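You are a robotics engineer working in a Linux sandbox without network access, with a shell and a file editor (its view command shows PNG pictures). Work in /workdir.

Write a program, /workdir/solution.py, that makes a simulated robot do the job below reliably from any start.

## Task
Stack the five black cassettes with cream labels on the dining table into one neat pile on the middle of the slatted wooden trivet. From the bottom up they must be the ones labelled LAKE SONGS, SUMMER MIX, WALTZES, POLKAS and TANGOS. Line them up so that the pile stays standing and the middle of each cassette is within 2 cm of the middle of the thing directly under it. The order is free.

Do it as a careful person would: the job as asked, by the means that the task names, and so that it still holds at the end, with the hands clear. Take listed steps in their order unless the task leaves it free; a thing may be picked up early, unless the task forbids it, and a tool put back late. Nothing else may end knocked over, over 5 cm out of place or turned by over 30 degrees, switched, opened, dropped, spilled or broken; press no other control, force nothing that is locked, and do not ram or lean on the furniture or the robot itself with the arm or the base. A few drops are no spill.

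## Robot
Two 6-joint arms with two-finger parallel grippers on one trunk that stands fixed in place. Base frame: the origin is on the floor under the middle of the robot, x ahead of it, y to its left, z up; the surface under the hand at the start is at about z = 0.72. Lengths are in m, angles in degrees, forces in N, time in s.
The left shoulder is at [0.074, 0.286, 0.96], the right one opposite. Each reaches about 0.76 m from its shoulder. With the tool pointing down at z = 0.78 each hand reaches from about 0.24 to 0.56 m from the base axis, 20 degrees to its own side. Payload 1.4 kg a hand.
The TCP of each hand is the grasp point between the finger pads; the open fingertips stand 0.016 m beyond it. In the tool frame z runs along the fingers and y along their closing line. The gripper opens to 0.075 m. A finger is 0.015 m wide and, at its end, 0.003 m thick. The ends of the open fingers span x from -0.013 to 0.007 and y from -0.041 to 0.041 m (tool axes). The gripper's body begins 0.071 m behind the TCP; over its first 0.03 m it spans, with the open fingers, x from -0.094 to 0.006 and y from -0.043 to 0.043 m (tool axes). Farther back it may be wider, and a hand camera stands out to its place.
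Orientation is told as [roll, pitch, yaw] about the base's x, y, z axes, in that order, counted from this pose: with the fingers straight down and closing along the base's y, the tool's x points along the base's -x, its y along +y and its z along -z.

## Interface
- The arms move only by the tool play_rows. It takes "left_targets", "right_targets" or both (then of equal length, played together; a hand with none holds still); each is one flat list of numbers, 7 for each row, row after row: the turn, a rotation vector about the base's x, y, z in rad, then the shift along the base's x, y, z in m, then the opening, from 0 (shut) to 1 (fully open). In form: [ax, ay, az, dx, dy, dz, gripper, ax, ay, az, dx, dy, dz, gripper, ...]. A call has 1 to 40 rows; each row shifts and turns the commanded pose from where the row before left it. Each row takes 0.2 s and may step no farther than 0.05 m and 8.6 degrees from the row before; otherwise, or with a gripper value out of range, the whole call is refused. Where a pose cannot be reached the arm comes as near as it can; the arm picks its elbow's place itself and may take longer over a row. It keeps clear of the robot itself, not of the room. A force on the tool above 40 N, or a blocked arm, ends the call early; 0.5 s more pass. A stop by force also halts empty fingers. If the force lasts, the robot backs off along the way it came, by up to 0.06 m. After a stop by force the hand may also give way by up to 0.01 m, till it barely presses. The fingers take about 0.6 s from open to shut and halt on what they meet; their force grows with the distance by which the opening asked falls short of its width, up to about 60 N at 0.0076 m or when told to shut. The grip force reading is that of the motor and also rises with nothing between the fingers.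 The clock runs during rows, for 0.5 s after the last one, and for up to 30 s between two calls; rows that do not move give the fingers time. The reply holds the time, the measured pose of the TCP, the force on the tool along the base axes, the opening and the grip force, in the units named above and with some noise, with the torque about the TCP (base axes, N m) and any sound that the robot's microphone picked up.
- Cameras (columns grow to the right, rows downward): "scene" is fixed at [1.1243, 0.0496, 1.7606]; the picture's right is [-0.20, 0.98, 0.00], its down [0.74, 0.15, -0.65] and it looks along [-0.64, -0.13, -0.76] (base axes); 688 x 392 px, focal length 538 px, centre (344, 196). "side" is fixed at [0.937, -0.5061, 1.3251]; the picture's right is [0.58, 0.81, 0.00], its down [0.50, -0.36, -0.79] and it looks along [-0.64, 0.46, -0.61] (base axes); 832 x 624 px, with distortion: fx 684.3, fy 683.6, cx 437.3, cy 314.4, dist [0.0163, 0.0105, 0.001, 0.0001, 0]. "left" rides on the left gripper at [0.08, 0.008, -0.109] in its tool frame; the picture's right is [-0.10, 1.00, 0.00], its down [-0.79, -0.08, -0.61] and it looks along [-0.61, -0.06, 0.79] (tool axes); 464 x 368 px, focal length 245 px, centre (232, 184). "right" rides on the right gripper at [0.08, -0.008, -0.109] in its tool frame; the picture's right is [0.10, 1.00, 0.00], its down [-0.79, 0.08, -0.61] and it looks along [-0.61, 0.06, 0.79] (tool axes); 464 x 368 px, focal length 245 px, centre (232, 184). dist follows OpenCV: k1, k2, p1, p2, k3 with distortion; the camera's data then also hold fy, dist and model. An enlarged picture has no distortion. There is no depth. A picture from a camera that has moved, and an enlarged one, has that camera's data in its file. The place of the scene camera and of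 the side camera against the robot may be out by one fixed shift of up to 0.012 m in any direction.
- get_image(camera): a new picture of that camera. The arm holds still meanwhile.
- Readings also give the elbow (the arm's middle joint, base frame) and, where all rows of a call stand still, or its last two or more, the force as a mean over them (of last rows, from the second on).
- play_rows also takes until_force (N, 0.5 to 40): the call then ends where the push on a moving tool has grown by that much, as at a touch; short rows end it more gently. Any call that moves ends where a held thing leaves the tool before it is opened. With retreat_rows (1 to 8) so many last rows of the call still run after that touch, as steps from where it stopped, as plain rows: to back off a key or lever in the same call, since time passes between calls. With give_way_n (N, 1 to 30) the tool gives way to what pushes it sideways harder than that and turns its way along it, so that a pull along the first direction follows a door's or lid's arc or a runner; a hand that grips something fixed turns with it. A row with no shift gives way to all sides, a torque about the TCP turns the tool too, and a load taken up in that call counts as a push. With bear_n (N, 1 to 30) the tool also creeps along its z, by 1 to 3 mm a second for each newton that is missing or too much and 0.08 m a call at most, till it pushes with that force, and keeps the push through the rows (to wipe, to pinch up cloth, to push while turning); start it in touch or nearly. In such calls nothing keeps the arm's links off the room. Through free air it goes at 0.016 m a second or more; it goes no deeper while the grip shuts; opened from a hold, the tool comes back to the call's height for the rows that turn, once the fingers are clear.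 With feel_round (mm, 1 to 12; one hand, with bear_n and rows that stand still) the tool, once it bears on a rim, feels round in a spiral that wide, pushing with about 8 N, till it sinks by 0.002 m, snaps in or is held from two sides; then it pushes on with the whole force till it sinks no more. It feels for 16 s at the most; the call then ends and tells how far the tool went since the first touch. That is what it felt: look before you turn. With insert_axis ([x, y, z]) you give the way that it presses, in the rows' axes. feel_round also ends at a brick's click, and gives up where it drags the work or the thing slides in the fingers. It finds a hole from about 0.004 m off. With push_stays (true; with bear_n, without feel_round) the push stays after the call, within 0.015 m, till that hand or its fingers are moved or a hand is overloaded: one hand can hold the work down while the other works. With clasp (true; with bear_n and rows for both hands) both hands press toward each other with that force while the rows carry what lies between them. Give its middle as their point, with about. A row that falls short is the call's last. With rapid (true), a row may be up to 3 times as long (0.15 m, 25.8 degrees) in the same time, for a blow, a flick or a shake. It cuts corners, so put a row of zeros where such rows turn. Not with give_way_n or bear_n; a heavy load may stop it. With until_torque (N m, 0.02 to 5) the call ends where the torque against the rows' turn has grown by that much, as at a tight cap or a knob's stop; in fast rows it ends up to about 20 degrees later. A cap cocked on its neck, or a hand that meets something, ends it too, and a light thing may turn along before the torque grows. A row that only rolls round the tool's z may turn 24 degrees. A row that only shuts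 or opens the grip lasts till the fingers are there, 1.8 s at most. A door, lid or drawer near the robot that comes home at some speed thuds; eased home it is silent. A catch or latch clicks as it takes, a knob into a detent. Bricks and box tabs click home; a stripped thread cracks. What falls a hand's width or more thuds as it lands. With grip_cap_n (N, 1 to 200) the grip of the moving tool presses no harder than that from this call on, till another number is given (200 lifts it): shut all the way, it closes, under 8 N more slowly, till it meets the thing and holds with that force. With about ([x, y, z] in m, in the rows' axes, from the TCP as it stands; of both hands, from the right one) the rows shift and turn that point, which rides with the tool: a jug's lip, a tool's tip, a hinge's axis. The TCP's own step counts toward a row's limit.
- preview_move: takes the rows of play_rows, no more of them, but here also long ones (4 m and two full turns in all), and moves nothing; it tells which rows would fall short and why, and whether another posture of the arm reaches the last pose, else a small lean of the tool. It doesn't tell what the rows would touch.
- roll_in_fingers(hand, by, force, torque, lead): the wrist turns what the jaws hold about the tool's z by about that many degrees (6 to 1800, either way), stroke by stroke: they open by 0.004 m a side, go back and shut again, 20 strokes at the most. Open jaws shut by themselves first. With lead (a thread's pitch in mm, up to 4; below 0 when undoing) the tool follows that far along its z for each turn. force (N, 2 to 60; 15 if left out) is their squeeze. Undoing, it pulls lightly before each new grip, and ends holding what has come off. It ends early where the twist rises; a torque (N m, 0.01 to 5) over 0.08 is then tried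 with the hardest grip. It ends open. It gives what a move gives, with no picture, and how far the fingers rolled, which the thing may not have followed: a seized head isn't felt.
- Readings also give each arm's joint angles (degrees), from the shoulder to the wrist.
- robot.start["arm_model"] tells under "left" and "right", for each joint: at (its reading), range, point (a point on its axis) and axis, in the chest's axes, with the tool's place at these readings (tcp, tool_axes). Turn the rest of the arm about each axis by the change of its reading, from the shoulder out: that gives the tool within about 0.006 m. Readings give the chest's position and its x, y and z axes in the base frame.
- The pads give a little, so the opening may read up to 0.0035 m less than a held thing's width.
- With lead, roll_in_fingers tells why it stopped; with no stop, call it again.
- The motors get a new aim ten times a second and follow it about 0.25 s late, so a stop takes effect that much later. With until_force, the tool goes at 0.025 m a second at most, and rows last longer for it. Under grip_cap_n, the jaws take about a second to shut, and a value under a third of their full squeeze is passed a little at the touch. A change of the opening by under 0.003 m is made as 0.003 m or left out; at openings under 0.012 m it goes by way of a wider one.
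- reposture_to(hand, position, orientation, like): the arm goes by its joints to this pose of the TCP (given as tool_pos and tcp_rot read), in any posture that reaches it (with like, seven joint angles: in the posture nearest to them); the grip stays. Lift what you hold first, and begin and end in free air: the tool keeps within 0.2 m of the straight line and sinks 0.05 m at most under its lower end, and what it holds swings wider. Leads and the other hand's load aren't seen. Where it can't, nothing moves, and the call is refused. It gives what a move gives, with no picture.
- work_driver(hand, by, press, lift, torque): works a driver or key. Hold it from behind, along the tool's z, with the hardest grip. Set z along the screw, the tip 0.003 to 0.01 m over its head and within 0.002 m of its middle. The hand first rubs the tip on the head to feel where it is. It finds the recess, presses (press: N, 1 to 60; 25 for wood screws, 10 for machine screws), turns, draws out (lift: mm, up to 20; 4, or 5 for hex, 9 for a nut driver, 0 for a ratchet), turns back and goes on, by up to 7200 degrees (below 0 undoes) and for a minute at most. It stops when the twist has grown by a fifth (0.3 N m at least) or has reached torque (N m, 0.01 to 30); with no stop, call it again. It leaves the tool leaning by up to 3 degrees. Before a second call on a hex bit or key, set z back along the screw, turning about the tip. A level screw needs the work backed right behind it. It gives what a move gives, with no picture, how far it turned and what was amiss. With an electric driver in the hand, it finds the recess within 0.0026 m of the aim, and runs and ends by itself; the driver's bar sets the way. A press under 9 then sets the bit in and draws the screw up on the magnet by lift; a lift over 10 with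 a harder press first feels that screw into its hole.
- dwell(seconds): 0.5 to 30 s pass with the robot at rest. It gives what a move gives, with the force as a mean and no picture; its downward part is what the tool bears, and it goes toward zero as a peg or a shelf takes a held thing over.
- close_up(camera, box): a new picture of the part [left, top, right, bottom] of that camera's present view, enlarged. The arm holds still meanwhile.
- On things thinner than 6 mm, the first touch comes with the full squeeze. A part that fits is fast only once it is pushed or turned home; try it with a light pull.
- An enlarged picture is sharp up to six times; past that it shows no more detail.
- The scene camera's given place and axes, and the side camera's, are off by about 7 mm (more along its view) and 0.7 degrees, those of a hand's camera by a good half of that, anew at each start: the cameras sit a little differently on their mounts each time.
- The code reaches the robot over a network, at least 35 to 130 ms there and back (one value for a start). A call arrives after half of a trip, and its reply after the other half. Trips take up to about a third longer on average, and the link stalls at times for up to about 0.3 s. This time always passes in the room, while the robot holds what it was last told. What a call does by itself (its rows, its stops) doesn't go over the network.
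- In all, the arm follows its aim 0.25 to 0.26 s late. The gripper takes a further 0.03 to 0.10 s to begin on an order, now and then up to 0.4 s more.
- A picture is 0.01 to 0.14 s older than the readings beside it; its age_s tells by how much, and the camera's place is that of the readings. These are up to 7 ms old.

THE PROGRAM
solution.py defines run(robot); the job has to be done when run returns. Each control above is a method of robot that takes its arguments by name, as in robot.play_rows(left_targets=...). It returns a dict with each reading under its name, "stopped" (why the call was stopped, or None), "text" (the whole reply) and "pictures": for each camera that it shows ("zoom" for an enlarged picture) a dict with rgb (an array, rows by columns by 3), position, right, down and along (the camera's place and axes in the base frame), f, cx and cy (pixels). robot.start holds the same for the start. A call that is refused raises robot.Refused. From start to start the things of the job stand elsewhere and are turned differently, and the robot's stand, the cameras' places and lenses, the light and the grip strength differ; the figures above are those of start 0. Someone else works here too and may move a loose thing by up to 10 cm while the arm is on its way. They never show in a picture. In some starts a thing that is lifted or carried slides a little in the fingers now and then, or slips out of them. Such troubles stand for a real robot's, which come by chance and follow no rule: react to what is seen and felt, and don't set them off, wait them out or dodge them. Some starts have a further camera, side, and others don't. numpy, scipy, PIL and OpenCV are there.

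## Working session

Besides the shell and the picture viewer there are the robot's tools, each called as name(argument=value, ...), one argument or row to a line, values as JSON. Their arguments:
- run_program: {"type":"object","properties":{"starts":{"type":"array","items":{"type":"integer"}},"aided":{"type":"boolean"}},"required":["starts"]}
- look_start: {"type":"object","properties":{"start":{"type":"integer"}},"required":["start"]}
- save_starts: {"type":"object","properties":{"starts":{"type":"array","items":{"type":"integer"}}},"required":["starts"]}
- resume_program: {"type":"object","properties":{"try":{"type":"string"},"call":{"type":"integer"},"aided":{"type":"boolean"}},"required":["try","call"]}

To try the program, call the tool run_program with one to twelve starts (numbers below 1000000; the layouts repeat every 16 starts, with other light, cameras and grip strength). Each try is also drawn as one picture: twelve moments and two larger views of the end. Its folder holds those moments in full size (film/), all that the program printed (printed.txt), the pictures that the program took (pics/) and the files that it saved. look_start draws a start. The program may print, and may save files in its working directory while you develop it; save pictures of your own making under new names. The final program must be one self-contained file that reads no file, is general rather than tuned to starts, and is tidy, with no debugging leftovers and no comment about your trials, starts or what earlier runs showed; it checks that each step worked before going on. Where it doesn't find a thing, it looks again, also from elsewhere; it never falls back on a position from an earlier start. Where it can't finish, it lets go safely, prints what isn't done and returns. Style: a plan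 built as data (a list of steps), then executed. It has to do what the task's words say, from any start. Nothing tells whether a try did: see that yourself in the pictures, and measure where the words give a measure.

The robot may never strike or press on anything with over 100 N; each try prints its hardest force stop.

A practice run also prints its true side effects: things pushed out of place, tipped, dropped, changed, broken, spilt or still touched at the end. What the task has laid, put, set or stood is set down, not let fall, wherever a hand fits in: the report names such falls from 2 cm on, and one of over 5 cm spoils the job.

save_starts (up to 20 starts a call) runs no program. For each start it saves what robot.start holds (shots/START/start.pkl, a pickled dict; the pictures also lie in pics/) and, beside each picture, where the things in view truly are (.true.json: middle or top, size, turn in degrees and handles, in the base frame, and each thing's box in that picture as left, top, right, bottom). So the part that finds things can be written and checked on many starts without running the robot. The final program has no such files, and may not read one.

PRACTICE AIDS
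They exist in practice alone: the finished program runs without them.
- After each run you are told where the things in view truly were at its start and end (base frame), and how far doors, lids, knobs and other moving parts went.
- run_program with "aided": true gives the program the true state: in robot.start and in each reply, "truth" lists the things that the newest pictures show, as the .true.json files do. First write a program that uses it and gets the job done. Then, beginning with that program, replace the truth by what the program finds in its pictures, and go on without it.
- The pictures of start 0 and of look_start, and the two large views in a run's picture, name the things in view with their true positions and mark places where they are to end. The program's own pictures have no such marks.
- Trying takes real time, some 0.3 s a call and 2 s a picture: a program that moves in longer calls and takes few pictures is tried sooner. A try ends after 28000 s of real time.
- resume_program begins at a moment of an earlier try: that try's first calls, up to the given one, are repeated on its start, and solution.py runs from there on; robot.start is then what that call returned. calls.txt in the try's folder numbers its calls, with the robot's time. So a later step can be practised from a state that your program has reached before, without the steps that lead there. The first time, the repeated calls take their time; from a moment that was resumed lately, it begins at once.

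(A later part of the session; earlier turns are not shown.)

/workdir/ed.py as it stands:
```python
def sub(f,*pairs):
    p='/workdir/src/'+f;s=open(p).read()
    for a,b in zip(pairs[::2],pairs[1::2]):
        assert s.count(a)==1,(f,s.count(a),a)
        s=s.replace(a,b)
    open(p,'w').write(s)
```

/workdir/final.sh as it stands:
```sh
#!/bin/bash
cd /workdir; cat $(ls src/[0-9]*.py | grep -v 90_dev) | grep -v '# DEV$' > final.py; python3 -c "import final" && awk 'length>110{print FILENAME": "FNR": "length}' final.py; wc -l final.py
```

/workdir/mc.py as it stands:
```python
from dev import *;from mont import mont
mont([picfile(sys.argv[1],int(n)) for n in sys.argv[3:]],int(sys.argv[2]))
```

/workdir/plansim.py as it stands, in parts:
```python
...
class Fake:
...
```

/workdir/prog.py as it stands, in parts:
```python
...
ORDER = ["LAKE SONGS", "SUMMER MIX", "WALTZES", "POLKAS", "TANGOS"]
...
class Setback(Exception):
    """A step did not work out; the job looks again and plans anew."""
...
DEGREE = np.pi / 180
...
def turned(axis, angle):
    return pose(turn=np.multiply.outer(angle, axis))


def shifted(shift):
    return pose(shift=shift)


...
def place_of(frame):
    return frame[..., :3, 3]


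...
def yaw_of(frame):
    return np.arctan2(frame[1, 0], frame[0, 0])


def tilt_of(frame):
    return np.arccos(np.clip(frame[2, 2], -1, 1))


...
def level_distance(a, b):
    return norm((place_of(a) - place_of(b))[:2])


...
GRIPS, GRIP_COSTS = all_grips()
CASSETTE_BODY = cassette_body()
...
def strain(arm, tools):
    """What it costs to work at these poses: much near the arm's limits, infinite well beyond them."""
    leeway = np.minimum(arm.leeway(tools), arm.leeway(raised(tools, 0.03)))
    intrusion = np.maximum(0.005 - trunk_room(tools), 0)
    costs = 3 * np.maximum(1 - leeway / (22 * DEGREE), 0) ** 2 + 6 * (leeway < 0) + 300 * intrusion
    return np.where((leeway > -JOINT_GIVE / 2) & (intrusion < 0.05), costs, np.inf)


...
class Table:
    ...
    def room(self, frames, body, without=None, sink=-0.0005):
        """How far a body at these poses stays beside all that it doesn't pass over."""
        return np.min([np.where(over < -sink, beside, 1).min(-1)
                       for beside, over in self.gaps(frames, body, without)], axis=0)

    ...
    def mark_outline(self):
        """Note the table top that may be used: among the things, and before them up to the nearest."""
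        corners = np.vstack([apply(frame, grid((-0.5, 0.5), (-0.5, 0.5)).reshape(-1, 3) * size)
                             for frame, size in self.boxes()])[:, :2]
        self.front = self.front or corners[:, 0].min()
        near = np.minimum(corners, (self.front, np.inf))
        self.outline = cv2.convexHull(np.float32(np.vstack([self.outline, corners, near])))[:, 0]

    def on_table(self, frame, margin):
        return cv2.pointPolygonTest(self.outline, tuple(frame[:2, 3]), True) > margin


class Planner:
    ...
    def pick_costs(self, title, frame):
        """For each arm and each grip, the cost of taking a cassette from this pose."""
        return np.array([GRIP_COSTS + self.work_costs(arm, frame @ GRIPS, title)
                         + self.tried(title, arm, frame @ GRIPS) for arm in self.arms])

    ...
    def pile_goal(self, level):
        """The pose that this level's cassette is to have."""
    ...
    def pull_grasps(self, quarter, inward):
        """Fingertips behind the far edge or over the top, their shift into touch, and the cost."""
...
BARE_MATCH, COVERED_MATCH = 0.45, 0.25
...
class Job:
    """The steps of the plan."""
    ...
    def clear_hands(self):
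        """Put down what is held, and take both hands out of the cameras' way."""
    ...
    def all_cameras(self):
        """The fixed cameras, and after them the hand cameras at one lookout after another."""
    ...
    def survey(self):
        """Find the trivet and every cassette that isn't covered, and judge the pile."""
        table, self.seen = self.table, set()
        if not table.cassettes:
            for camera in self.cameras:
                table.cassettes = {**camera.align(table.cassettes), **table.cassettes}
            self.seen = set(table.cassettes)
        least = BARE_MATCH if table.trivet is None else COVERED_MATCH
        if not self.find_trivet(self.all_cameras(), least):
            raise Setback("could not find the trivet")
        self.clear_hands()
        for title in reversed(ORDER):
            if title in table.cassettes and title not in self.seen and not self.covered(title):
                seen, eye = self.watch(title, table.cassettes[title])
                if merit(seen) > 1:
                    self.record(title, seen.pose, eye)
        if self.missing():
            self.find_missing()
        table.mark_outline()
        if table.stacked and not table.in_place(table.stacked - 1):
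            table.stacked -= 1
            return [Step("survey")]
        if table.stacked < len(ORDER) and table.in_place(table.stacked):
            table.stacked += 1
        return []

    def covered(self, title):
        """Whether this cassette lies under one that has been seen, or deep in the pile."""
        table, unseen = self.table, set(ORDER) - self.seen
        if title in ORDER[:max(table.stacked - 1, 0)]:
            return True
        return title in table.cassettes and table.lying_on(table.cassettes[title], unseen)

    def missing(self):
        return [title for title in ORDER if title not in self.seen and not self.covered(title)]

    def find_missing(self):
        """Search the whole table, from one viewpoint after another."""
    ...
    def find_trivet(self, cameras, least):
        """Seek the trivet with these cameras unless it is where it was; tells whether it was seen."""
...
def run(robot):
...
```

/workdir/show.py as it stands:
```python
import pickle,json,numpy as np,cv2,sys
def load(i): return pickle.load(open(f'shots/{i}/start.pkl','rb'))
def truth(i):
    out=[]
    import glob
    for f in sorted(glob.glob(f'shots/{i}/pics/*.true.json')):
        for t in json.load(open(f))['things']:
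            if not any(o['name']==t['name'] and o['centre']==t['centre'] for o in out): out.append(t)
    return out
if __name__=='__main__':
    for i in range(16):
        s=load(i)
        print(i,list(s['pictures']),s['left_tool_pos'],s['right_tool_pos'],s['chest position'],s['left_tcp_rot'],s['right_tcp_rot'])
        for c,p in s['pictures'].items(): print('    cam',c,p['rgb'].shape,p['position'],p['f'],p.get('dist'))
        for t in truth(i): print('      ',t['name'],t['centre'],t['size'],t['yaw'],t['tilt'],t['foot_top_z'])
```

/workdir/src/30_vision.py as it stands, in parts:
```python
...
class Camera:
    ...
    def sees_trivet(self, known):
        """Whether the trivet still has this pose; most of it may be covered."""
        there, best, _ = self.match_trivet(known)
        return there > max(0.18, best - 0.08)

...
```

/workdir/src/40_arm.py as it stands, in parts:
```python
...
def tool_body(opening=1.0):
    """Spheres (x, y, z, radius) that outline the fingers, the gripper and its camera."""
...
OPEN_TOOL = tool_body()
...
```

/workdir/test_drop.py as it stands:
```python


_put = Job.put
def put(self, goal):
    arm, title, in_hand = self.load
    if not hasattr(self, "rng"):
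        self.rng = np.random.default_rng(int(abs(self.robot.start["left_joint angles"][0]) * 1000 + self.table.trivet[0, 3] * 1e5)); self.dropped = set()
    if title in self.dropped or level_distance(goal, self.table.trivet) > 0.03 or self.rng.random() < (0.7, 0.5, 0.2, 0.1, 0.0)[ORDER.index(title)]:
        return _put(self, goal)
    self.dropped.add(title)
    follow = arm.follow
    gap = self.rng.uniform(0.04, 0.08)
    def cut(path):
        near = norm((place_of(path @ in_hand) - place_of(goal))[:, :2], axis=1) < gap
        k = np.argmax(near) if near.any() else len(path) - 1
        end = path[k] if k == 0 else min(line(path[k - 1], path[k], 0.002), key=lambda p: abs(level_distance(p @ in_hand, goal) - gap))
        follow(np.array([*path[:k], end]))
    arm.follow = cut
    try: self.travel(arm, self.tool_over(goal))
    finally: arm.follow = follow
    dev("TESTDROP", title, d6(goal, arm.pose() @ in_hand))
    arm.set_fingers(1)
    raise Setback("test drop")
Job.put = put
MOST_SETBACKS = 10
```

```bash
cd /workdir && grep -E "FORCE|BLIND|PREVIEW|Error" runs/023*/dev.txt | cut -c1-200; echo misfit; grep -h misfit runs/02[123]*/dev.txt | awk '{print ($NF>$(NF-1))?$NF:$(NF-1)}' | sort -n | tail -5; echo trivet; grep -h " trivet " runs/02[123]*/dev.txt | awk '$4-$5>0.03 || $5<0.25' | sort -k5 -n | head -30; echo down; grep -h " down " runs/023*/dev.txt | tr -d '[]' | sed 's/mm//' | awk '{d=sqrt($3^2+$4^2+$5^2); print d, $0}' | sort -n | tail -4; echo guide; grep -h " guide " runs/023*/dev.txt | grep -v " 2.0 \| 1.9" | cut -c1-100; echo feel;  grep -h " feel " runs/023*/dev.txt | awk '{print $3}' | sort | uniq -c
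```

```text
runs/023_start108/dev.txt:104    FORCE 14.2
misfit
0.016
0.017
0.017
0.019
0.029
trivet
372    trivet scene 0.22 0.21 0.015
402    trivet scene 0.22 0.22 0.023
242    trivet scene 0.26 0.24 0.0014
340    trivet scene 0.26 0.24 0.029
241    trivet scene 0.38 0.29 0.027
242    trivet scene 0.34 0.29 0.03
181    trivet scene 0.34 0.31 0.015
434    trivet scene 0.34 0.31 0.03
132    trivet scene 0.37 0.33 0.015
254    trivet scene 0.37 0.33 0.03
179    trivet scene 0.38 0.35 0.015
105    trivet scene 0.39 0.36 0.015
137    trivet scene 0.4 0.36 0.001
341    trivet scene 0.4 0.37 0.001
69    trivet scene 0.45 0.4 0.015
22    trivet scene 0.82 0.73 0.0022
15    trivet scene 0.83 0.76 0.002
13    trivet scene 0.82 0.77 0.001
22    trivet scene 0.87 0.82 0.0022
24    trivet scene 0.85 0.82 0.0014
13    trivet scene 0.87 0.83 0.002
24    trivet scene 0.88 0.83 0.001
24    trivet scene 0.88 0.85 0.0022
24    trivet scene 0.9 0.87 0.0022
down
1.9105 124    down -1.9 -0.2  0.  -0.   0.3  0.1deg
1.93132 64    down -1.6  0.9 -0.6 0.  0.4 0. deg
1.94422 89    down  0.4 -0.1 -1.9  0.  -0.3  0. deg
2.01246 312    down -1.   0.7 -1.6  0.2  0.2 -0.1deg
guide
84    guide LAKE SONGS 0.9 [ 0.7  1.  -0.7]mm [ 0.  -0.   0.1]deg True
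157    guide WALTZES 1.84 [-0.2 -0.5  1.5]mm [-0.3  0.2 -0.1]deg True
188    guide POLKAS 1.81 [ 0.2 -0.4  1.8]mm [-0.2  0.3 -0.1]deg True
62    guide LAKE SONGS 1.78 [ 0.9  1.4 -0.2]mm [-0.  -0.1  0.1]deg True
89    guide LAKE SONGS 1.87 [-4.9 -2.9  1.1]mm [-0.1  1.1 -0.5]deg True
93    guide LAKE SONGS 1.79 [ 1.5  1.2 -0.3]mm [-0.1 -0.   0.1]deg True
224    guide WALTZES 1.77 [-0.1  0.3  0.4]mm [-0.1  0.1  0.1]deg True
257    guide POLKAS 1.76 [0.  0.5 0.4]mm [-0.1  0.   0.1]deg True
290    guide TANGOS 0.84 [ 0.5  0.3 -2.1]mm [ 0.2 -0.3 -0.1]deg True
304    guide TANGOS 1.89 [ 0.1 -0.2  3.9]mm [-0.6 -0.1 -0.3]deg True
308    guide TANGOS 1.78 [0.1 1.4 0. ]mm [-0.1  0.   0.2]deg True
218    guide TANGOS 1.77 [-0.4  0.9  0.8]mm [-0.1  0.1  0. ]deg True
64    guide LAKE SONGS 1.73 [ 0.2 -0.1  0.1]mm [-0.2 -0.2 -0. ]deg True
60    guide LAKE SONGS 1.8 [0.3 0.9 0.4]mm [ 0.1  0.  -0. ]deg True
85    guide LAKE SONGS 1.74 [-0.   0.7 -0.1]mm [-0.1  0.   0. ]deg True
149    guide WALTZES 1.89 [-2.5 -1.1 -0.8]mm [-0.3  0.5 -0.2]deg True
153    guide WALTZES 1.75 [ 0.8  1.5 -0.7]mm [-0.  -0.   0.2]deg True
183    guide POLKAS 1.8 [ 1.6 -0.2  0.8]mm [-0.4  0.1 -0.1]deg True
187    guide POLKAS 1.75 [ 0.5 -0.2  0.5]mm [-0.2 -0.2  0. ]deg True
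212    guide TANGOS 1.8 [0.3 0.1 2.9]mm [-0.4 -0.1 -0. ]deg True
216    guide TANGOS 1.77 [-0.3 -0.5  0.7]mm [-0.2 -0.1  0.1]deg True
104    guide LAKE SONGS 1.77 [ 2.4  0.6 -0.5]mm [ 0.1 -0.1  0.1]deg True
feel
     62 0.0
     44 0.002
     15 0.004
      1 0.006
      1 0.008
```

```bash
cd /workdir && cat > /tmp/e.py <<'E'
import sys;sys.path.insert(0,'/workdir')
from ed import sub
sub('30_vision.py','return there > max(0.18, best - 0.08)','return there > max(0.15, 0.65 * best)')
sub('60_job.py',
'''        least = BARE_MATCH if table.trivet is None else COVERED_MATCH
        if not self.find_trivet(self.all_cameras(), least):
            raise Setback("could not find the trivet")
        self.clear_hands()
        for title in reversed(ORDER):
''','''        for title in reversed(ORDER):
''',
'''        if self.missing():
            self.find_missing()
        table.mark_outline()
''','''        least = BARE_MATCH if table.trivet is None else COVERED_MATCH
        if not (self.pile_seen() or self.find_trivet(self.all_cameras(), least)):
            raise Setback("could not find the trivet")
        self.clear_hands()
        if self.missing():
            self.find_missing()
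        table.mark_outline()
''',
'''    def covered(self, title):
''','''    def pile_seen(self):
        """Whether the pile's top has been seen over the trivet's middle, so that neither has moved."""
        table = self.table
        return table.stacked and any(level_distance(table.cassettes[title], table.trivet) < 0.018
                                     for title in self.seen)

    def covered(self, title):
''')
E
python3 /tmp/e.py && ./build.sh && ./final.sh && sed -n '/    def survey/,/    def guide/p' final.py && cat prog.py test_drop.py test_noside.py > solution.py
```

```text
1445 final.py
    def survey(self):
        """Find the trivet and every cassette that isn't covered, and judge the pile."""
        table, self.seen = self.table, set()
        if not table.cassettes:
            for camera in self.cameras:
                table.cassettes = {**camera.align(table.cassettes), **table.cassettes}
            self.seen = set(table.cassettes)
        for title in reversed(ORDER):
            if title in table.cassettes and title not in self.seen and not self.covered(title):
                seen, eye = self.watch(title, table.cassettes[title])
                if merit(seen) > 1:
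                    self.record(title, seen.pose, eye)
        least = BARE_MATCH if table.trivet is None else COVERED_MATCH
        if not (self.pile_seen() or self.find_trivet(self.all_cameras(), least)):
            raise Setback("could not find the trivet")
        self.clear_hands()
        if self.missing():
            self.find_missing()
        table.mark_outline()
        if table.stacked and not table.in_place(table.stacked - 1):
            table.stacked -= 1
            return [Step("survey")]
        if table.stacked < len(ORDER) and table.in_place(table.stacked):
            table.stacked += 1
        return []

    def pile_seen(self):
        """Whether the pile's top has been seen over the trivet's middle, so that neither has moved."""
        table = self.table
        return table.stacked and any(level_distance(table.cassettes[title], table.trivet) < 0.018
                                     for title in self.seen)

    def covered(self, title):
        """Whether this cassette lies under one that has been seen, or deep in the pile."""
        table, unseen = self.table, set(ORDER) - self.seen
        if title in ORDER[:max(table.stacked - 1, 0)]:
            return True
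        return title in table.cassettes and table.lying_on(table.cassettes[title], unseen)

    def missing(self):
        return [title for title in ORDER if title not in self.seen and not self.covered(title)]

    def find_missing(self):
        """Search the whole table, from one viewpoint after another."""
        for camera in self.all_cameras():
            for title, frame in camera.scan(self.table.trivet).items():
                if title not in self.seen:
                    self.record(title, frame, place_of(camera.pose()))
            if not self.missing():
                break
        self.clear_hands()
        if self.missing():
            raise Setback(f"could not find {', '.join(self.missing())}")

    def find_trivet(self, cameras, least):
        """Seek the trivet with these cameras unless it is where it was; tells whether it was seen."""
        known = self.table.trivet
        if known is not None and any(camera.sees_trivet(known) for camera in self.cameras):
            return True
        for camera in cameras:
            found = camera.scan_for_trivet(least)
            if found is not None:
                self.table.move_trivet(found)
                return True
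        return False

    def guide(self, arm, title, expected, span):
```

run_program(
  starts=[112,113,114,117,118,121,122,125],
)

```text
start 112: the program ran to its end; ended at 338 s after 284 calls; force stops 0; side effects: none; picture: runs/024_start112/film.png
truly, at the start (base frame, m): cassette middle [0.49, 0.176, 0.725], turned -90.0 degrees; slatted trivet middle [0.547, -0.118, 0.724], turned 171.0 degrees; cassette middle [0.496, -0.404, 0.725], turned -90.0 degrees; cassette middle [0.283, 0.102, 0.725], turned -90.0 degrees; cassette middle [0.367, -0.048, 0.725], turned -90.0 degrees; cassette middle [0.311, -0.216, 0.725], turned -90.0 degrees
truly, at the end (base frame, m): cassette middle [0.547, -0.12, 0.733], turned -30.0 degrees; slatted trivet middle [0.547, -0.118, 0.724], turned 171.0 degrees; cassette middle [0.547, -0.12, 0.744], turned -29.0 degrees; cassette middle [0.553, -0.12, 0.755], turned 153.0 degrees; cassette middle [0.552, -0.12, 0.766], turned 153.0 degrees; cassette middle [0.55, -0.123, 0.777], turned 153.0 degrees
put: test drop
put: test drop
put: test drop
All five cassettes are stacked.

start 113: the program ran to its end; ended at 388 s after 324 calls; force stops 0; side effects: none; picture: runs/024_start113/film.png
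truly, at the start (base frame, m): cassette middle [0.468, 0.169, 0.725], turned -90.0 degrees; slatted trivet middle [0.535, 0.003, 0.724], turned -102.0 degrees; cassette middle [0.535, -0.197, 0.725], turned -90.0 degrees; cassette middle [0.386, 0.15, 0.725], turned -90.0 degrees; cassette middle [0.325, 0.028, 0.725], turned -90.0 degrees; cassette middle [0.349, -0.166, 0.725], turned -90.0 degrees
truly, at the end (base frame, m): cassette middle [0.538, -0.002, 0.733], turned -6.0 degrees; slatted trivet middle [0.535, 0.003, 0.724], turned -102.0 degrees; cassette middle [0.54, 0.001, 0.744], turned 174.0 degrees; cassette middle [0.541, -0.004, 0.755], turned -7.0 degrees; cassette middle [0.538, -0.006, 0.766], turned -8.0 degrees; cassette middle [0.536, -0.006, 0.777], turned -8.0 degrees
take: the left arm was stopped: stopped in row 4 (left hand): the held thing left the tool; the commanded pose is now the measured one
put: test drop
put: test drop
put: test drop
All five cassettes are stacked.

start 114: the program ran to its end; ended at 379 s after 324 calls; force stops 0; side effects: none; picture: runs/024_start114/film.png
truly, at the start (base frame, m): cassette middle [0.48, 0.241, 0.725], turned -90.0 degrees; slatted trivet middle [0.525, 0.025, 0.724], turned 63.0 degrees; cassette middle [0.476, -0.301, 0.725], turned -90.0 degrees; cassette middle [0.277, 0.091, 0.725], turned -90.0 degrees; cassette middle [0.353, -0.042, 0.725], turned -90.0 degrees; cassette middle [0.387, -0.168, 0.725], turned -90.0 degrees; small dish middle [0.71, -0.372, 0.731], turned -90.0 degrees
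truly, at the end (base frame, m): cassette middle [0.525, 0.022, 0.733], turned 5.0 degrees; slatted trivet middle [0.525, 0.025, 0.724], turned 63.0 degrees; cassette middle [0.529, 0.024, 0.744], turned 5.0 degrees; cassette middle [0.53, 0.023, 0.755], turned -175.0 degrees; cassette middle [0.528, 0.019, 0.766], turned 5.0 degrees; cassette middle [0.526, 0.02, 0.777], turned -175.0 degrees
put: test drop
put: test drop
put: test drop
All five cassettes are stacked.

start 117: the program ran to its end; ended at 472 s after 378 calls; force stops 0; side effects: none; picture: runs/024_start117/film.png
truly, at the start (base frame, m): cassette middle [0.561, 0.255, 0.725], turned -90.0 degrees; slatted trivet middle [0.556, 0.018, 0.724], turned 178.0 degrees; cassette middle [0.551, -0.26, 0.725], turned -90.0 degrees; cassette middle [0.31, 0.182, 0.725], turned -90.0 degrees; cassette middle [0.312, 0.018, 0.725], turned -90.0 degrees; cassette middle [0.418, -0.218, 0.725], turned -90.0 degrees; small dish middle [0.71, -0.322, 0.731], turned -90.0 degrees
truly, at the end (base frame, m): cassette middle [0.554, 0.016, 0.733], turned 0.0 degrees; slatted trivet middle [0.556, 0.018, 0.724], turned 178.0 degrees; cassette middle [0.553, 0.016, 0.744], turned 180.0 degrees; cassette middle [0.555, 0.015, 0.755], turned 0.0 degrees; cassette middle [0.556, 0.017, 0.766], turned 0.0 degrees; cassette middle [0.556, 0.017, 0.777], turned -179.0 degrees
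put: test drop
put: test drop
put: test drop
All five cassettes are stacked.

start 118: the program ran to its end; ended at 545 s after 424 calls; force stops 0; side effects: none; picture: runs/024_start118/film.png
truly, at the start (base frame, m): cassette middle [0.513, 0.223, 0.725], turned -90.0 degrees; slatted trivet middle [0.584, -0.04, 0.724], turned -171.0 degrees; cassette middle [0.491, -0.257, 0.725], turned -90.0 degrees; cassette middle [0.326, 0.143, 0.725], turned -90.0 degrees; cassette middle [0.431, 0.03, 0.725], turned -90.0 degrees; cassette middle [0.404, -0.199, 0.725], turned -90.0 degrees
truly, at the end (base frame, m): cassette middle [0.584, -0.043, 0.733], turned -10.0 degrees; slatted trivet middle [0.584, -0.04, 0.724], turned -171.0 degrees; cassette middle [0.585, -0.042, 0.744], turned 170.0 degrees; cassette middle [0.583, -0.044, 0.755], turned 170.0 degrees; cassette middle [0.585, -0.045, 0.766], turned 170.0 degrees; cassette middle [0.584, -0.044, 0.777], turned 170.0 degrees
put: test drop
put: test drop
put: test drop
put: test drop
All five cassettes are stacked.

start 121: the program ran to its end; ended at 461 s after 431 calls; force stops 0; side effects: none; picture: runs/024_start121/film.png
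truly, at the start (base frame, m): cassette middle [0.565, 0.215, 0.725], turned -90.0 degrees; slatted trivet middle [0.573, -0.042, 0.724], turned 86.0 degrees; cassette middle [0.468, -0.323, 0.725], turned -90.0 degrees; cassette middle [0.322, 0.162, 0.725], turned -90.0 degrees; cassette middle [0.425, 0.045, 0.725], turned -90.0 degrees; cassette middle [0.343, -0.229, 0.725], turned -90.0 degrees
truly, at the end (base frame, m): cassette middle [0.575, -0.041, 0.733], turned 0.0 degrees; slatted trivet middle [0.573, -0.042, 0.724], turned 86.0 degrees; cassette middle [0.578, -0.041, 0.744], turned 0.0 degrees; cassette middle [0.58, -0.043, 0.755], turned -179.0 degrees; cassette middle [0.581, -0.04, 0.766], turned -179.0 degrees; cassette middle [0.58, -0.042, 0.777], turned -179.0 degrees
put: test drop
put: test drop
put: test drop
put: test drop
put: test drop
All five cassettes are stacked.

start 122: the program ran to its end; ended at 428 s after 342 calls; force stops 0; side effects: none; picture: runs/024_start122/film.png
truly, at the start (base frame, m): cassette middle [0.531, 0.243, 0.725], turned -90.0 degrees; slatted trivet middle [0.59, -0.068, 0.724], turned -159.0 degrees; cassette middle [0.447, -0.328, 0.725], turned -90.0 degrees; cassette middle [0.404, 0.224, 0.725], turned -90.0 degrees; cassette middle [0.297, -0.087, 0.725], turned -90.0 degrees; cassette middle [0.303, -0.252, 0.725], turned -90.0 degrees
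truly, at the end (base frame, m): cassette middle [0.592, -0.068, 0.733], turned -9.0 degrees; slatted trivet middle [0.59, -0.068, 0.724], turned -159.0 degrees; cassette middle [0.594, -0.068, 0.744], turned -9.0 degrees; cassette middle [0.595, -0.066, 0.755], turned 171.0 degrees; cassette middle [0.594, -0.063, 0.766], turned 172.0 degrees; cassette middle [0.594, -0.063, 0.777], turned 172.0 degrees
put: test drop
put: test drop
put: test drop
All five cassettes are stacked.

start 125: the program ran to its end; ended at 431 s after 405 calls; force stops 0; side effects: tape was dropped, not set down; picture: runs/024_start125/film.png
truly, at the start (base frame, m): cassette middle [0.55, 0.324, 0.725], turned -90.0 degrees; slatted trivet middle [0.593, -0.013, 0.724], turned -163.0 degrees; cassette middle [0.615, -0.34, 0.725], turned -90.0 degrees; cassette middle [0.423, 0.146, 0.725], turned -90.0 degrees; cassette middle [0.393, -0.017, 0.725], turned -90.0 degrees; cassette middle [0.403, -0.139, 0.725], turned -90.0 degrees
truly, at the end (base frame, m): cassette middle [0.593, -0.013, 0.733], turned 180.0 degrees; slatted trivet middle [0.593, -0.013, 0.724], turned -163.0 degrees; cassette middle [0.594, -0.012, 0.744], turned 0.0 degrees; cassette middle [0.595, -0.013, 0.755], turned -180.0 degrees; cassette middle [0.598, -0.011, 0.766], turned 180.0 degrees; cassette middle [0.505, -0.081, 0.731], turned 143.0 degrees
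put: test drop
put: test drop
put: test drop
put: test drop
stack: there is no way to move TANGOS
stack: there is no way to move TANGOS
stack: there is no way to move TANGOS
stack: there is no way to move TANGOS
stack: there is no way to move TANGOS
stack: there is no way to move TANGOS
Not stacked: TANGOS
```

```bash
cd /workdir && ls runs/024_start125 | tr '\n' ' '; grep -v "settle\|feel\|reset\|travel" runs/024_start125/dev.txt | tail -42 | head -24 | cut -c1-150; cat > t29.py <<'E'
from plansim import *
def restore(run,call=None):
    fs=sorted(glob.glob(f'runs/{run}/state*.pkl'),key=lambda f:int(f.split('state')[-1][:-4]))
    f=fs[-1] if call is None else f'runs/{run}/state{call}.pkl'
    tv,cal,failed=pickle.load(open(f,'rb'))
    job=Job(Fake(show.load(int(run.split('start')[1])%16)));vars(job.table).update(tv);job.planner.failed=failed
    for a,c in zip(job.arms.values(),cal):a.calibration=c
    return job
if __name__=='__main__':
    job=restore(sys.argv[1]);tb=job.table;pl=job.planner;t=ORDER[tb.stacked];S=tb.cassettes[t];goal=pl.pile_goal(tb.stacked)
    print({k:(place_of(v)*1e3,round(yaw_of(v)/DEGREE),round(tilt_of(v)/DEGREE,1)) for k,v in tb.cassettes.items()},place_of(tb.trivet)*1e3)
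    for a in pl.arms:
        tools=S@GRIPS;st=strain(a,tools);rm=tb.room(tools,OPEN_TOOL,t)
        print(a.side,'reachable',(st<np.inf).sum(),'room max',rm[st<np.inf].max()*1e3 if (st<np.inf).any() else None, rm.max()*1e3)
    for quarter, length in itertools.product(range(4), (0.03, 0.075)):
        inward = (S @ turned(Z, quarter * np.pi / 2))[:3, 0] * (-1, -1, 0)
        way = shifted(np.linspace(0, length, 8)[:, None] * inward) @ S
        print(quarter,length,inward*10,tb.on_table(way[-1],.01),tb.room(way[1:], CASSETTE_BODY, t, sink=0.004)*1e3,pl.pick_costs(t,way[-1]).min())
        print('     ',np.array([[min(99,strain(g.arm,way@g.grip).max()),tb.room(way@g.grip,tool_body(g.opening),t).min()*1e3] for g,e,c in pl.pull_grasps(quarter,inward)]).T.clip(-99,99).round(0))
E
python3 t29.py 024_start125; python3 mc.py 024_start125 2 330 404
```

```text
calls.txt dev.txt film film.png pics printed.txt solution.py state106.pkl state209.pkl state238.pkl state271.pkl state302.pkl state335.pkl state366.pkl state395.pkl state397.pkl state399.pkl state401.pkl state403.pkl state405.pkl state46.pkl state81.pkl 395    way TANGOS None inf ['take', 'put'] heading -180 inward 0.0033
395 SETBACK stack there is no way to move TANGOS 
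396       record TANGOS [0. 0. 0.]mm [ 0.  0. -0.]deg [500.6 -94.  736.1] 5.9
397       record POLKAS [-0.6 -0.8 -1. ]mm [0.1 0.2 0. ]deg [595.  -22.2 772. ] 0.2
397    placed LAKE SONGS [ 0.7 -0.6 11. ]mm [  0.    0.  162.8]deg
397    placed SUMMER MIX [-35.4  23.4  68.3]mm [  61.7  -11.1 -137.2]deg
397    placed WALTZES [ 37.5 -23.2 -46.3]mm [-61.8  10.9 137.6]deg
397    placed POLKAS [ 3.   1.9 11. ]mm [ 0.  0. -0.]deg
397    way TANGOS None inf ['take', 'put'] heading -180 inward 0.0033
397 SETBACK stack there is no way to move TANGOS 
398       record TANGOS [0. 0. 0.]mm [-0. -0. -0.]deg [500.6 -94.  736.2] 5.9
399       record POLKAS [-0.6 -0.8 -1. ]mm [0.1 0.2 0. ]deg [595.  -22.2 772. ] 0.2
399    placed LAKE SONGS [ 0.7 -0.6 11. ]mm [  0.    0.  162.8]deg
399    placed SUMMER MIX [-35.4  23.4  68.3]mm [  61.7  -11.1 -137.2]deg
399    placed WALTZES [ 37.5 -23.2 -46.3]mm [-61.8  10.9 137.6]deg
399    placed POLKAS [ 3.   1.9 11. ]mm [ 0.  0. -0.]deg
399    way TANGOS None inf ['take', 'put'] heading -180 inward 0.0033
399 SETBACK stack there is no way to move TANGOS 
400       record TANGOS [0. 0. 0.]mm [ 0.  0. -0.]deg [500.5 -94.1 736.1] 5.9
401       record POLKAS [-0.6 -0.8 -1. ]mm [0.1 0.2 0. ]deg [595.  -22.2 772. ] 0.2
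401    placed LAKE SONGS [ 0.7 -0.6 11. ]mm [  0.    0.  162.8]deg
401    placed SUMMER MIX [-35.4  23.4  68.3]mm [  61.7  -11.1 -137.2]deg
401    placed WALTZES [ 37.5 -23.2 -46.3]mm [-61.8  10.9 137.6]deg
401    placed POLKAS [ 3.   1.9 11. ]mm [ 0.  0. -0.]deg
{'LAKE SONGS': (array([589.9, -24.4, 739. ]), 180, np.float64(0.0)), 'WALTZES': (array([592. , -24.1, 761. ]), -180, np.float64(0.0)), 'TANGOS': (array([500.6, -94. , 736.1]), 143, np.float64(5.9)), 'POLKAS': (array([595. , -22.2, 772. ]), -180, np.float64(0.0)), 'SUMMER MIX': (array([554.5,  -0.9, 807.3]), 42, np.float64(47.4))} [589.2 -23.8 728. ]
left reachable 60 room max 37.96916191034598 37.96916191034598
right reachable 168 room max 37.96916191034598 37.96916191034598
0 0.03 [ 8. -6. -0.] True [15.7 16.7 16.9 15.9 18.  15.2 16.2] 0.6
      [[99. 99. 99. 99. 99. 99. 99. 99. 99. 99.  9. 99. 99. 99. 99. 99. 99. 99. 99. 99.]
 [22. 23. 23. 25. 24. 26. 24. 27. 25. 29. 22. 23. 23. 25. 24. 26. 24. 27. 25. 29.]]
0 0.075 [ 8. -6. -0.] True [18.  18.  15.   8.6  3.  -3.4 -9.7] 0.6711111111111111
      [[99. 99. 99. 99. 99. 99. 99. 99. 99. 99. 99. 99. 99. 99. 99. 99. 99. 99. 99. 99.]
 [-4. 23. -4. 25. -3. 26. -2. 27. -1. 29. -4. 23. -4. 25. -3. 26. -2. 27. -1. 29.]]
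1 0.03 [ 5.9  8.  -0. ] True [14.2 10.7  7.3  3.9  0.6 -2.9 -6.3] 1.8112633079312184
      [[ 99.  99.  99.  99.  99.  99.  99.  99.  99.  99.  99.  99.  99.  99.  99.  99.  99.  99.  99.  99.]
 [ 17.  27. -31. -38. -41. -42. -50. -43. -46. -46.  17.  27. -31. -38. -41. -42. -50. -43. -46. -46.]]
1 0.075 [ 5.9  8.  -0. ] True [  9.    0.6  -7.8 -14.1 -20.4 -27.9 -30.6] inf
      [[ 99.  99.  99.  99.  99.  99.  99.  99.  99.  99.  99.  99.  99.  99.  99.  99.  99.  99.  99.  99.]
 [-37. -20. -42. -37. -48. -42. -49. -43. -46. -45. -37. -20. -42. -37. -48. -42. -49. -43. -46. -45.]]
2 0.03 [-8.  6.  0.] True [15.2 18.  15.9 16.9 16.7 15.7 17.6] 0.6
      [[99. 99. 99.  2. 99.  0. 99.  0.  1.  0.  0.  0.  0.  0.  0.  0.  0.  0.  0.  0.]
 [26. 35. 26. 37. 26. 39. 24. 41. 23. 42. 26. 35. 26. 37. 26. 39. 24. 41. 23. 42.]]
2 0.075 [-8.  6.  0.] True [17.2 16.7 16.3 15.9 22.  30.6 39.2] 0.6
      [[99. 99. 99.  2. 99.  0. 99.  0.  1.  0.  0.  0.  0.  0.  0.  0.  0.  0.  0.  0.]
 [22. 35. 23. 37. 23. 39. 22. 41. 21. 42. 22. 35. 23. 37. 23. 39. 22. 41. 21. 42.]]
3 0.03 [-5.9 -8.   0. ] True [21.  24.2 26.7 29.3 31.8 34.3 36.9] 0.6
      [[99. 99. 99. 99. 99. 99. 99. 99. 99. 99.  1.  0.  0.  0.  0.  0.  0.  0.  0.  0.]
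 [ 5. 39.  7. 40. 10. 41. 11. 50. 11. 52.  5. 39.  7. 40. 10. 41. 11. 50. 11. 52.]]
3 0.075 [-5.9 -8.   0. ] True [25.5 31.8 38.1 46.3 54.4 63.  71.4] 0.6
      [[99. 99. 99. 99. 99. 99. 99. 99. 99. 99.  1.  0.  0.  0.  0.  0.  0.  0.  0.  0.]
 [ 5. 39.  7. 40. 10. 41. 11. 50. 11. 52.  5. 39.  7. 40. 10. 41. 11. 50. 11. 52.]]
```

View /workdir/pics/a.png

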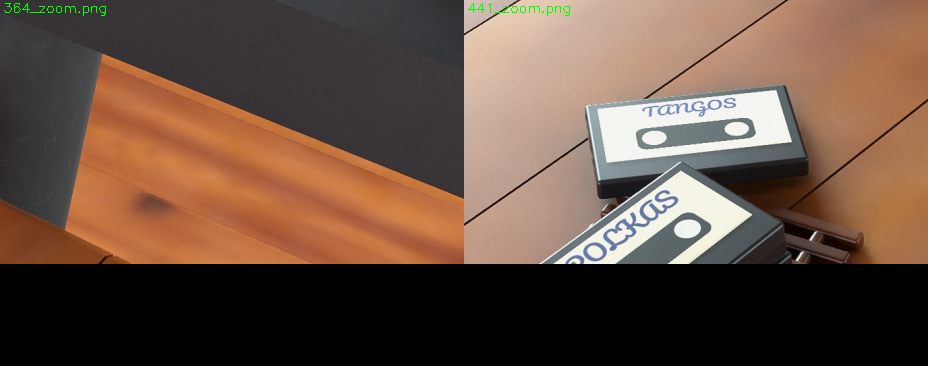

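```bash
cd /workdir && grep -v "settle\|feel\|reset\|travel\|placed" runs/024_start125/dev.txt | awk '$1>=100 && $1<=368' | cut -c1-150
```

```text
102       record TANGOS [-0.3 -0.3 -0.3]mm [-0.1  0.   0. ]deg [ 399.7 -151.9  731. ] 0.1
103       record POLKAS [0.2 0.2 0.2]mm [-0.1 -0.  -0. ]deg [388.8 -29.  731. ] 0.1
104       record WALTZES [0.1 0.1 0.1]mm [-0.1 -0.  -0. ]deg [418.  135.5 731. ] 0.1
105       record SUMMER MIX [0. 0. 0.]mm [-0.   0.1  0. ]deg [ 540.6 -353.8  731. ] 0.1
106       record LAKE SONGS [-0.3 -0.4 -0.6]mm [0.1 0.2 0. ]deg [589.9 -24.3 739. ] 0.2
106    way SUMMER MIX None 1.81 ['take', 'put'] heading 180 inward 0.0009
106    approach SUMMER MIX right lean 40 [-6.5  0.   6.5]
109       record SUMMER MIX [0.2 0.4 0.3]mm [-0.  0.  0.]deg [ 540.6 -353.7  731. ] 0.0
109    guide SUMMER MIX 2.0 [-2.9 -3.6  0. ]mm [-0.1  0.7 -0.1]deg True
113    guide SUMMER MIX 2.0 [-0.  -0.2 -0.1]mm [-0.2 -0.2 -0.1]deg True
116    down [-0.7  1.1 -1.3]mm [0.  0.1 0. ]deg
119    load SUMMER MIX 2.0 [ 0.4 -1.4 -0.6]mm [-0.1 -0.1  0. ]deg [-1.6  0.   7.7]
120 TESTDROP SUMMER MIX [ -9.  -47.8  11.7]mm [  0.8   0.7 167.2]deg
121 SETBACK put test drop 
124       record TANGOS [-0.3 -0.3 -0.4]mm [-0.1  0.   0. ]deg [ 399.7 -151.9  731. ] 0.1
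125       record POLKAS [0.2 0.2 0.2]mm [-0.1 -0.  -0. ]deg [388.8 -29.  731. ] 0.1
126       record WALTZES [0.1 0.1 0.1]mm [-0.1 -0.  -0. ]deg [418.  135.5 731. ] 0.1
128       record LAKE SONGS [-0.3 -0.4 -0.5]mm [-0.   0.2 -0. ]deg [589.9 -24.4 739. ] 0.2
207       record SUMMER MIX [0. 0. 0.]mm [ 0.  0. -0.]deg [582.2 -83.3 742.9] 13.9
209    way SUMMER MIX None 1.59 ['take', 'put'] heading 180 inward 0.0009
209    approach SUMMER MIX right lean 40 [-18.5   0.    6.5]
211    guide SUMMER MIX 2.0 [-1.6  0.3  2.2]mm [ 0.1 -0.3 -0.2]deg True
215    guide SUMMER MIX 1.81 [-0.5 -0.4  0.5]mm [ 0.  -0.1 -0. ]deg True
219    down [-0.2 -0.3 -1.2]mm [ 0.1  0.2 -0.2]deg
222    load SUMMER MIX 0 None None
224    trivet scene 0.38 0.37 0.015
225    load SUMMER MIX 0 None None
226    held seen 0.83 [-1.2 -0.8 -0.2]mm [ 0.5  1.9 -0. ]deg
235       record TANGOS [-0.3 -0.3 -0.3]mm [-0.1  0.   0. ]deg [ 399.7 -151.9  731. ] 0.1
236       record POLKAS [0.2 0.2 0.2]mm [-0.1 -0.  -0. ]deg [388.8 -29.  731. ] 0.1
237       record WALTZES [0.1 0.1 0.1]mm [-0.1 -0.  -0. ]deg [418.  135.5 731. ] 0.1
238       record SUMMER MIX [-0.3 -0.3 -0.4]mm [0.1 0.2 0. ]deg [590.5 -22.6 750. ] 0.2
238    way WALTZES None 1.59 ['take', 'put'] heading 0 inward 0.001
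238    approach WALTZES right lean 40 [18.5 -0.   6.5]
240    guide WALTZES 2.0 [1.4 0.1 2.3]mm [0.8 0.3 0. ]deg True
244    guide WALTZES 2.0 [ 0.3 -1.4  0.2]mm [ 0.1 -0.1 -0.1]deg True
248    down [0.7 1.  1.3]mm [ 0.3 -0.4  0.1]deg
251    load WALTZES 1.99 [-0.  -0.6 -0.3]mm [-0.1  0.  -0.3]deg [-8.5 -0.  16.6]
252 TESTDROP WALTZES [-54.9  55.   14. ]mm [  -0.4    0.2 -149.7]deg
253 SETBACK put test drop 
256       record TANGOS [-0.2 -0.2 -0.3]mm [-0.1  0.   0. ]deg [ 399.7 -151.9  731. ] 0.1
257       record POLKAS [0.2 0.2 0.2]mm [-0.1 -0.  -0. ]deg [388.8 -29.  731. ] 0.1
259       record SUMMER MIX [-0.4 -0.5 -0.7]mm [0.1 0.2 0. ]deg [590.7 -22.8 750. ] 0.2
271       record WALTZES [0. 0. 0.]mm [-0.  0. -0.]deg [516.8  42.3 736.2] 6.3
271    way WALTZES None 2.18 ['take', 'put'] heading 0 inward 0.0011
271    approach WALTZES right lean 36 [29.4 -0.   6.9]
273    guide WALTZES 2.0 [1.6 0.6 0.1]mm [ 0.3  0.1 -0.2]deg True
277    guide WALTZES 2.0 [-0.7 -0.3  0.5]mm [-0.  -0.1 -0. ]deg True
281    down [ 0.5  0.3 -0.1]mm [0.1 0.  0. ]deg
284    load WALTZES 1.98 [ 0.1  0.2 -0.2]mm [ 0.1 -0.   0.2]deg [-19.2  -0.1  22.1]
286    trivet scene 0.38 0.38 0.001
287    load WALTZES 1.62 [-0. -0. -0.]mm [-0.1 -0.   0. ]deg [-19.3  -0.1  22.1]
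288    held seen 1.91 [-0.6  1.9  1.7]mm [-0.1 -0.   0.4]deg
300       record TANGOS [-0.3 -0.3 -0.3]mm [-0.1  0.   0. ]deg [ 399.7 -151.9  731. ] 0.1
301       record POLKAS [0.2 0.2 0.2]mm [-0.1 -0.  -0. ]deg [388.8 -29.  731. ] 0.1
302       record WALTZES [-0.4 -0.6 -0.7]mm [0.1 0.2 0. ]deg [592.  -24.1 761. ] 0.2
302    way POLKAS None 1.59 ['take', 'put'] heading -180 inward 0.0018
302    approach POLKAS right lean 40 [18.5 -0.   6.5]
304    guide POLKAS 2.0 [-1.  1. -0.]mm [0.4 0.3 0.2]deg True
308    guide POLKAS 2.0 [ 0.7 -1.9  0.7]mm [-0.  -0.1 -0.2]deg True
312    down [-0.8 -1.6 -0.4]mm [-0.2  0.5 -0.3]deg
315    load POLKAS 1.97 [-0.5  0.1  0.1]mm [ 0.1 -0.1 -0.2]deg [-11.7   0.1  17.5]
316 TESTDROP POLKAS [-43.7  -1.4  14.4]mm [-0.1  0.2 20.6]deg
317 SETBACK put test drop 
320       record TANGOS [-0.2 -0.3 -0.3]mm [-0.1  0.   0. ]deg [ 399.7 -151.9  731. ] 0.1
323    trivet scene 0.41 0.41 0.001
335       record POLKAS [-0.8 -0.9 -1.1]mm [-0.   0.2  0. ]deg [546.9 -26.8 772. ] 0.2
335    way POLKAS None 1.59 ['take', 'put'] heading -180 inward 0.0018
335    approach POLKAS right lean 40 [18.5 -0.   6.5]
337    guide POLKAS 2.0 [1.9 0.7 0.1]mm [ 0.2 -0.1 -0.2]deg True
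341    guide POLKAS 1.85 [-0.3 -0.5  0.4]mm [-0.  -0.2 -0.1]deg True
347    down [-0.8  0.2 -1.6]mm [-0.1  0.4  0.1]deg
350    load POLKAS 1.75 [0.1 0.1 0. ]mm [-0.1 -0.2 -0.1]deg [-10.4   0.1  15.3]
352    trivet scene 0.37 0.37 0.001
353    load POLKAS 1.6 [ 0.1 -0.  -0.1]mm [-0.1  0.   0. ]deg [-10.3   0.   15.2]
354    held seen 1.81 [0.6 0.2 0.2]mm [-0.2  0.1  0.1]deg
365       record TANGOS [-0.2 -0.2 -0.2]mm [-0.1  0.   0. ]deg [ 399.7 -151.9  731. ] 0.1
366       record POLKAS [-0.4 -0.5 -0.7]mm [0.1 0.2 0. ]deg [594.8 -22.4 772. ] 0.2
366    way TANGOS None 1.63 ['take', 'put'] heading -180 inward 0.0032
366    approach TANGOS right lean 40 [18.5 -0.   6.5]
368    guide TANGOS 2.0 [-0.5  0.8 -1.2]mm [0.2 0.4 0.1]deg True
```

```bash
cd /workdir && grep -v "settle\|feel\|reset\|travel\|placed" runs/024_start125/dev.txt | awk '$1>=376 && $1<=396' | cut -c1-150; python3 mc.py 024_start125 4 384 385 386 387 388 389 390 391 392 393 394 395; cp pics/a.png pics/b.png;  python3 mc.py 024_start125 4 127 129 130 131 132 133 134 135 136 137 138 139 140 141 143 207
```

```text
378    load TANGOS 1.98 [-0.5 -1.5  0.3]mm [ 0.1  0.  -0.1]deg [-10.3   0.   17.2]
379 TESTDROP TANGOS [-52.6 -34.7  14.2]mm [-0.1  0.6 25.5]deg
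380 SETBACK put test drop 
384       record POLKAS [-0.5 -0.7 -0.8]mm [0.1 0.2 0. ]deg [595.  -22.2 772. ] 0.2
395       record SUMMER MIX [-49.6 -53.9 -66.7]mm [ 0. -0. -0.]deg [554.5  -0.9 807.3] 47.4
395       record TANGOS [0. 0. 0.]mm [ 0.  0. -0.]deg [500.6 -94.  736.1] 5.9
395    way TANGOS None inf ['take', 'put'] heading -180 inward 0.0033
395 SETBACK stack there is no way to move TANGOS 
396       record TANGOS [0. 0. 0.]mm [ 0.  0. -0.]deg [500.6 -94.  736.1] 5.9
```

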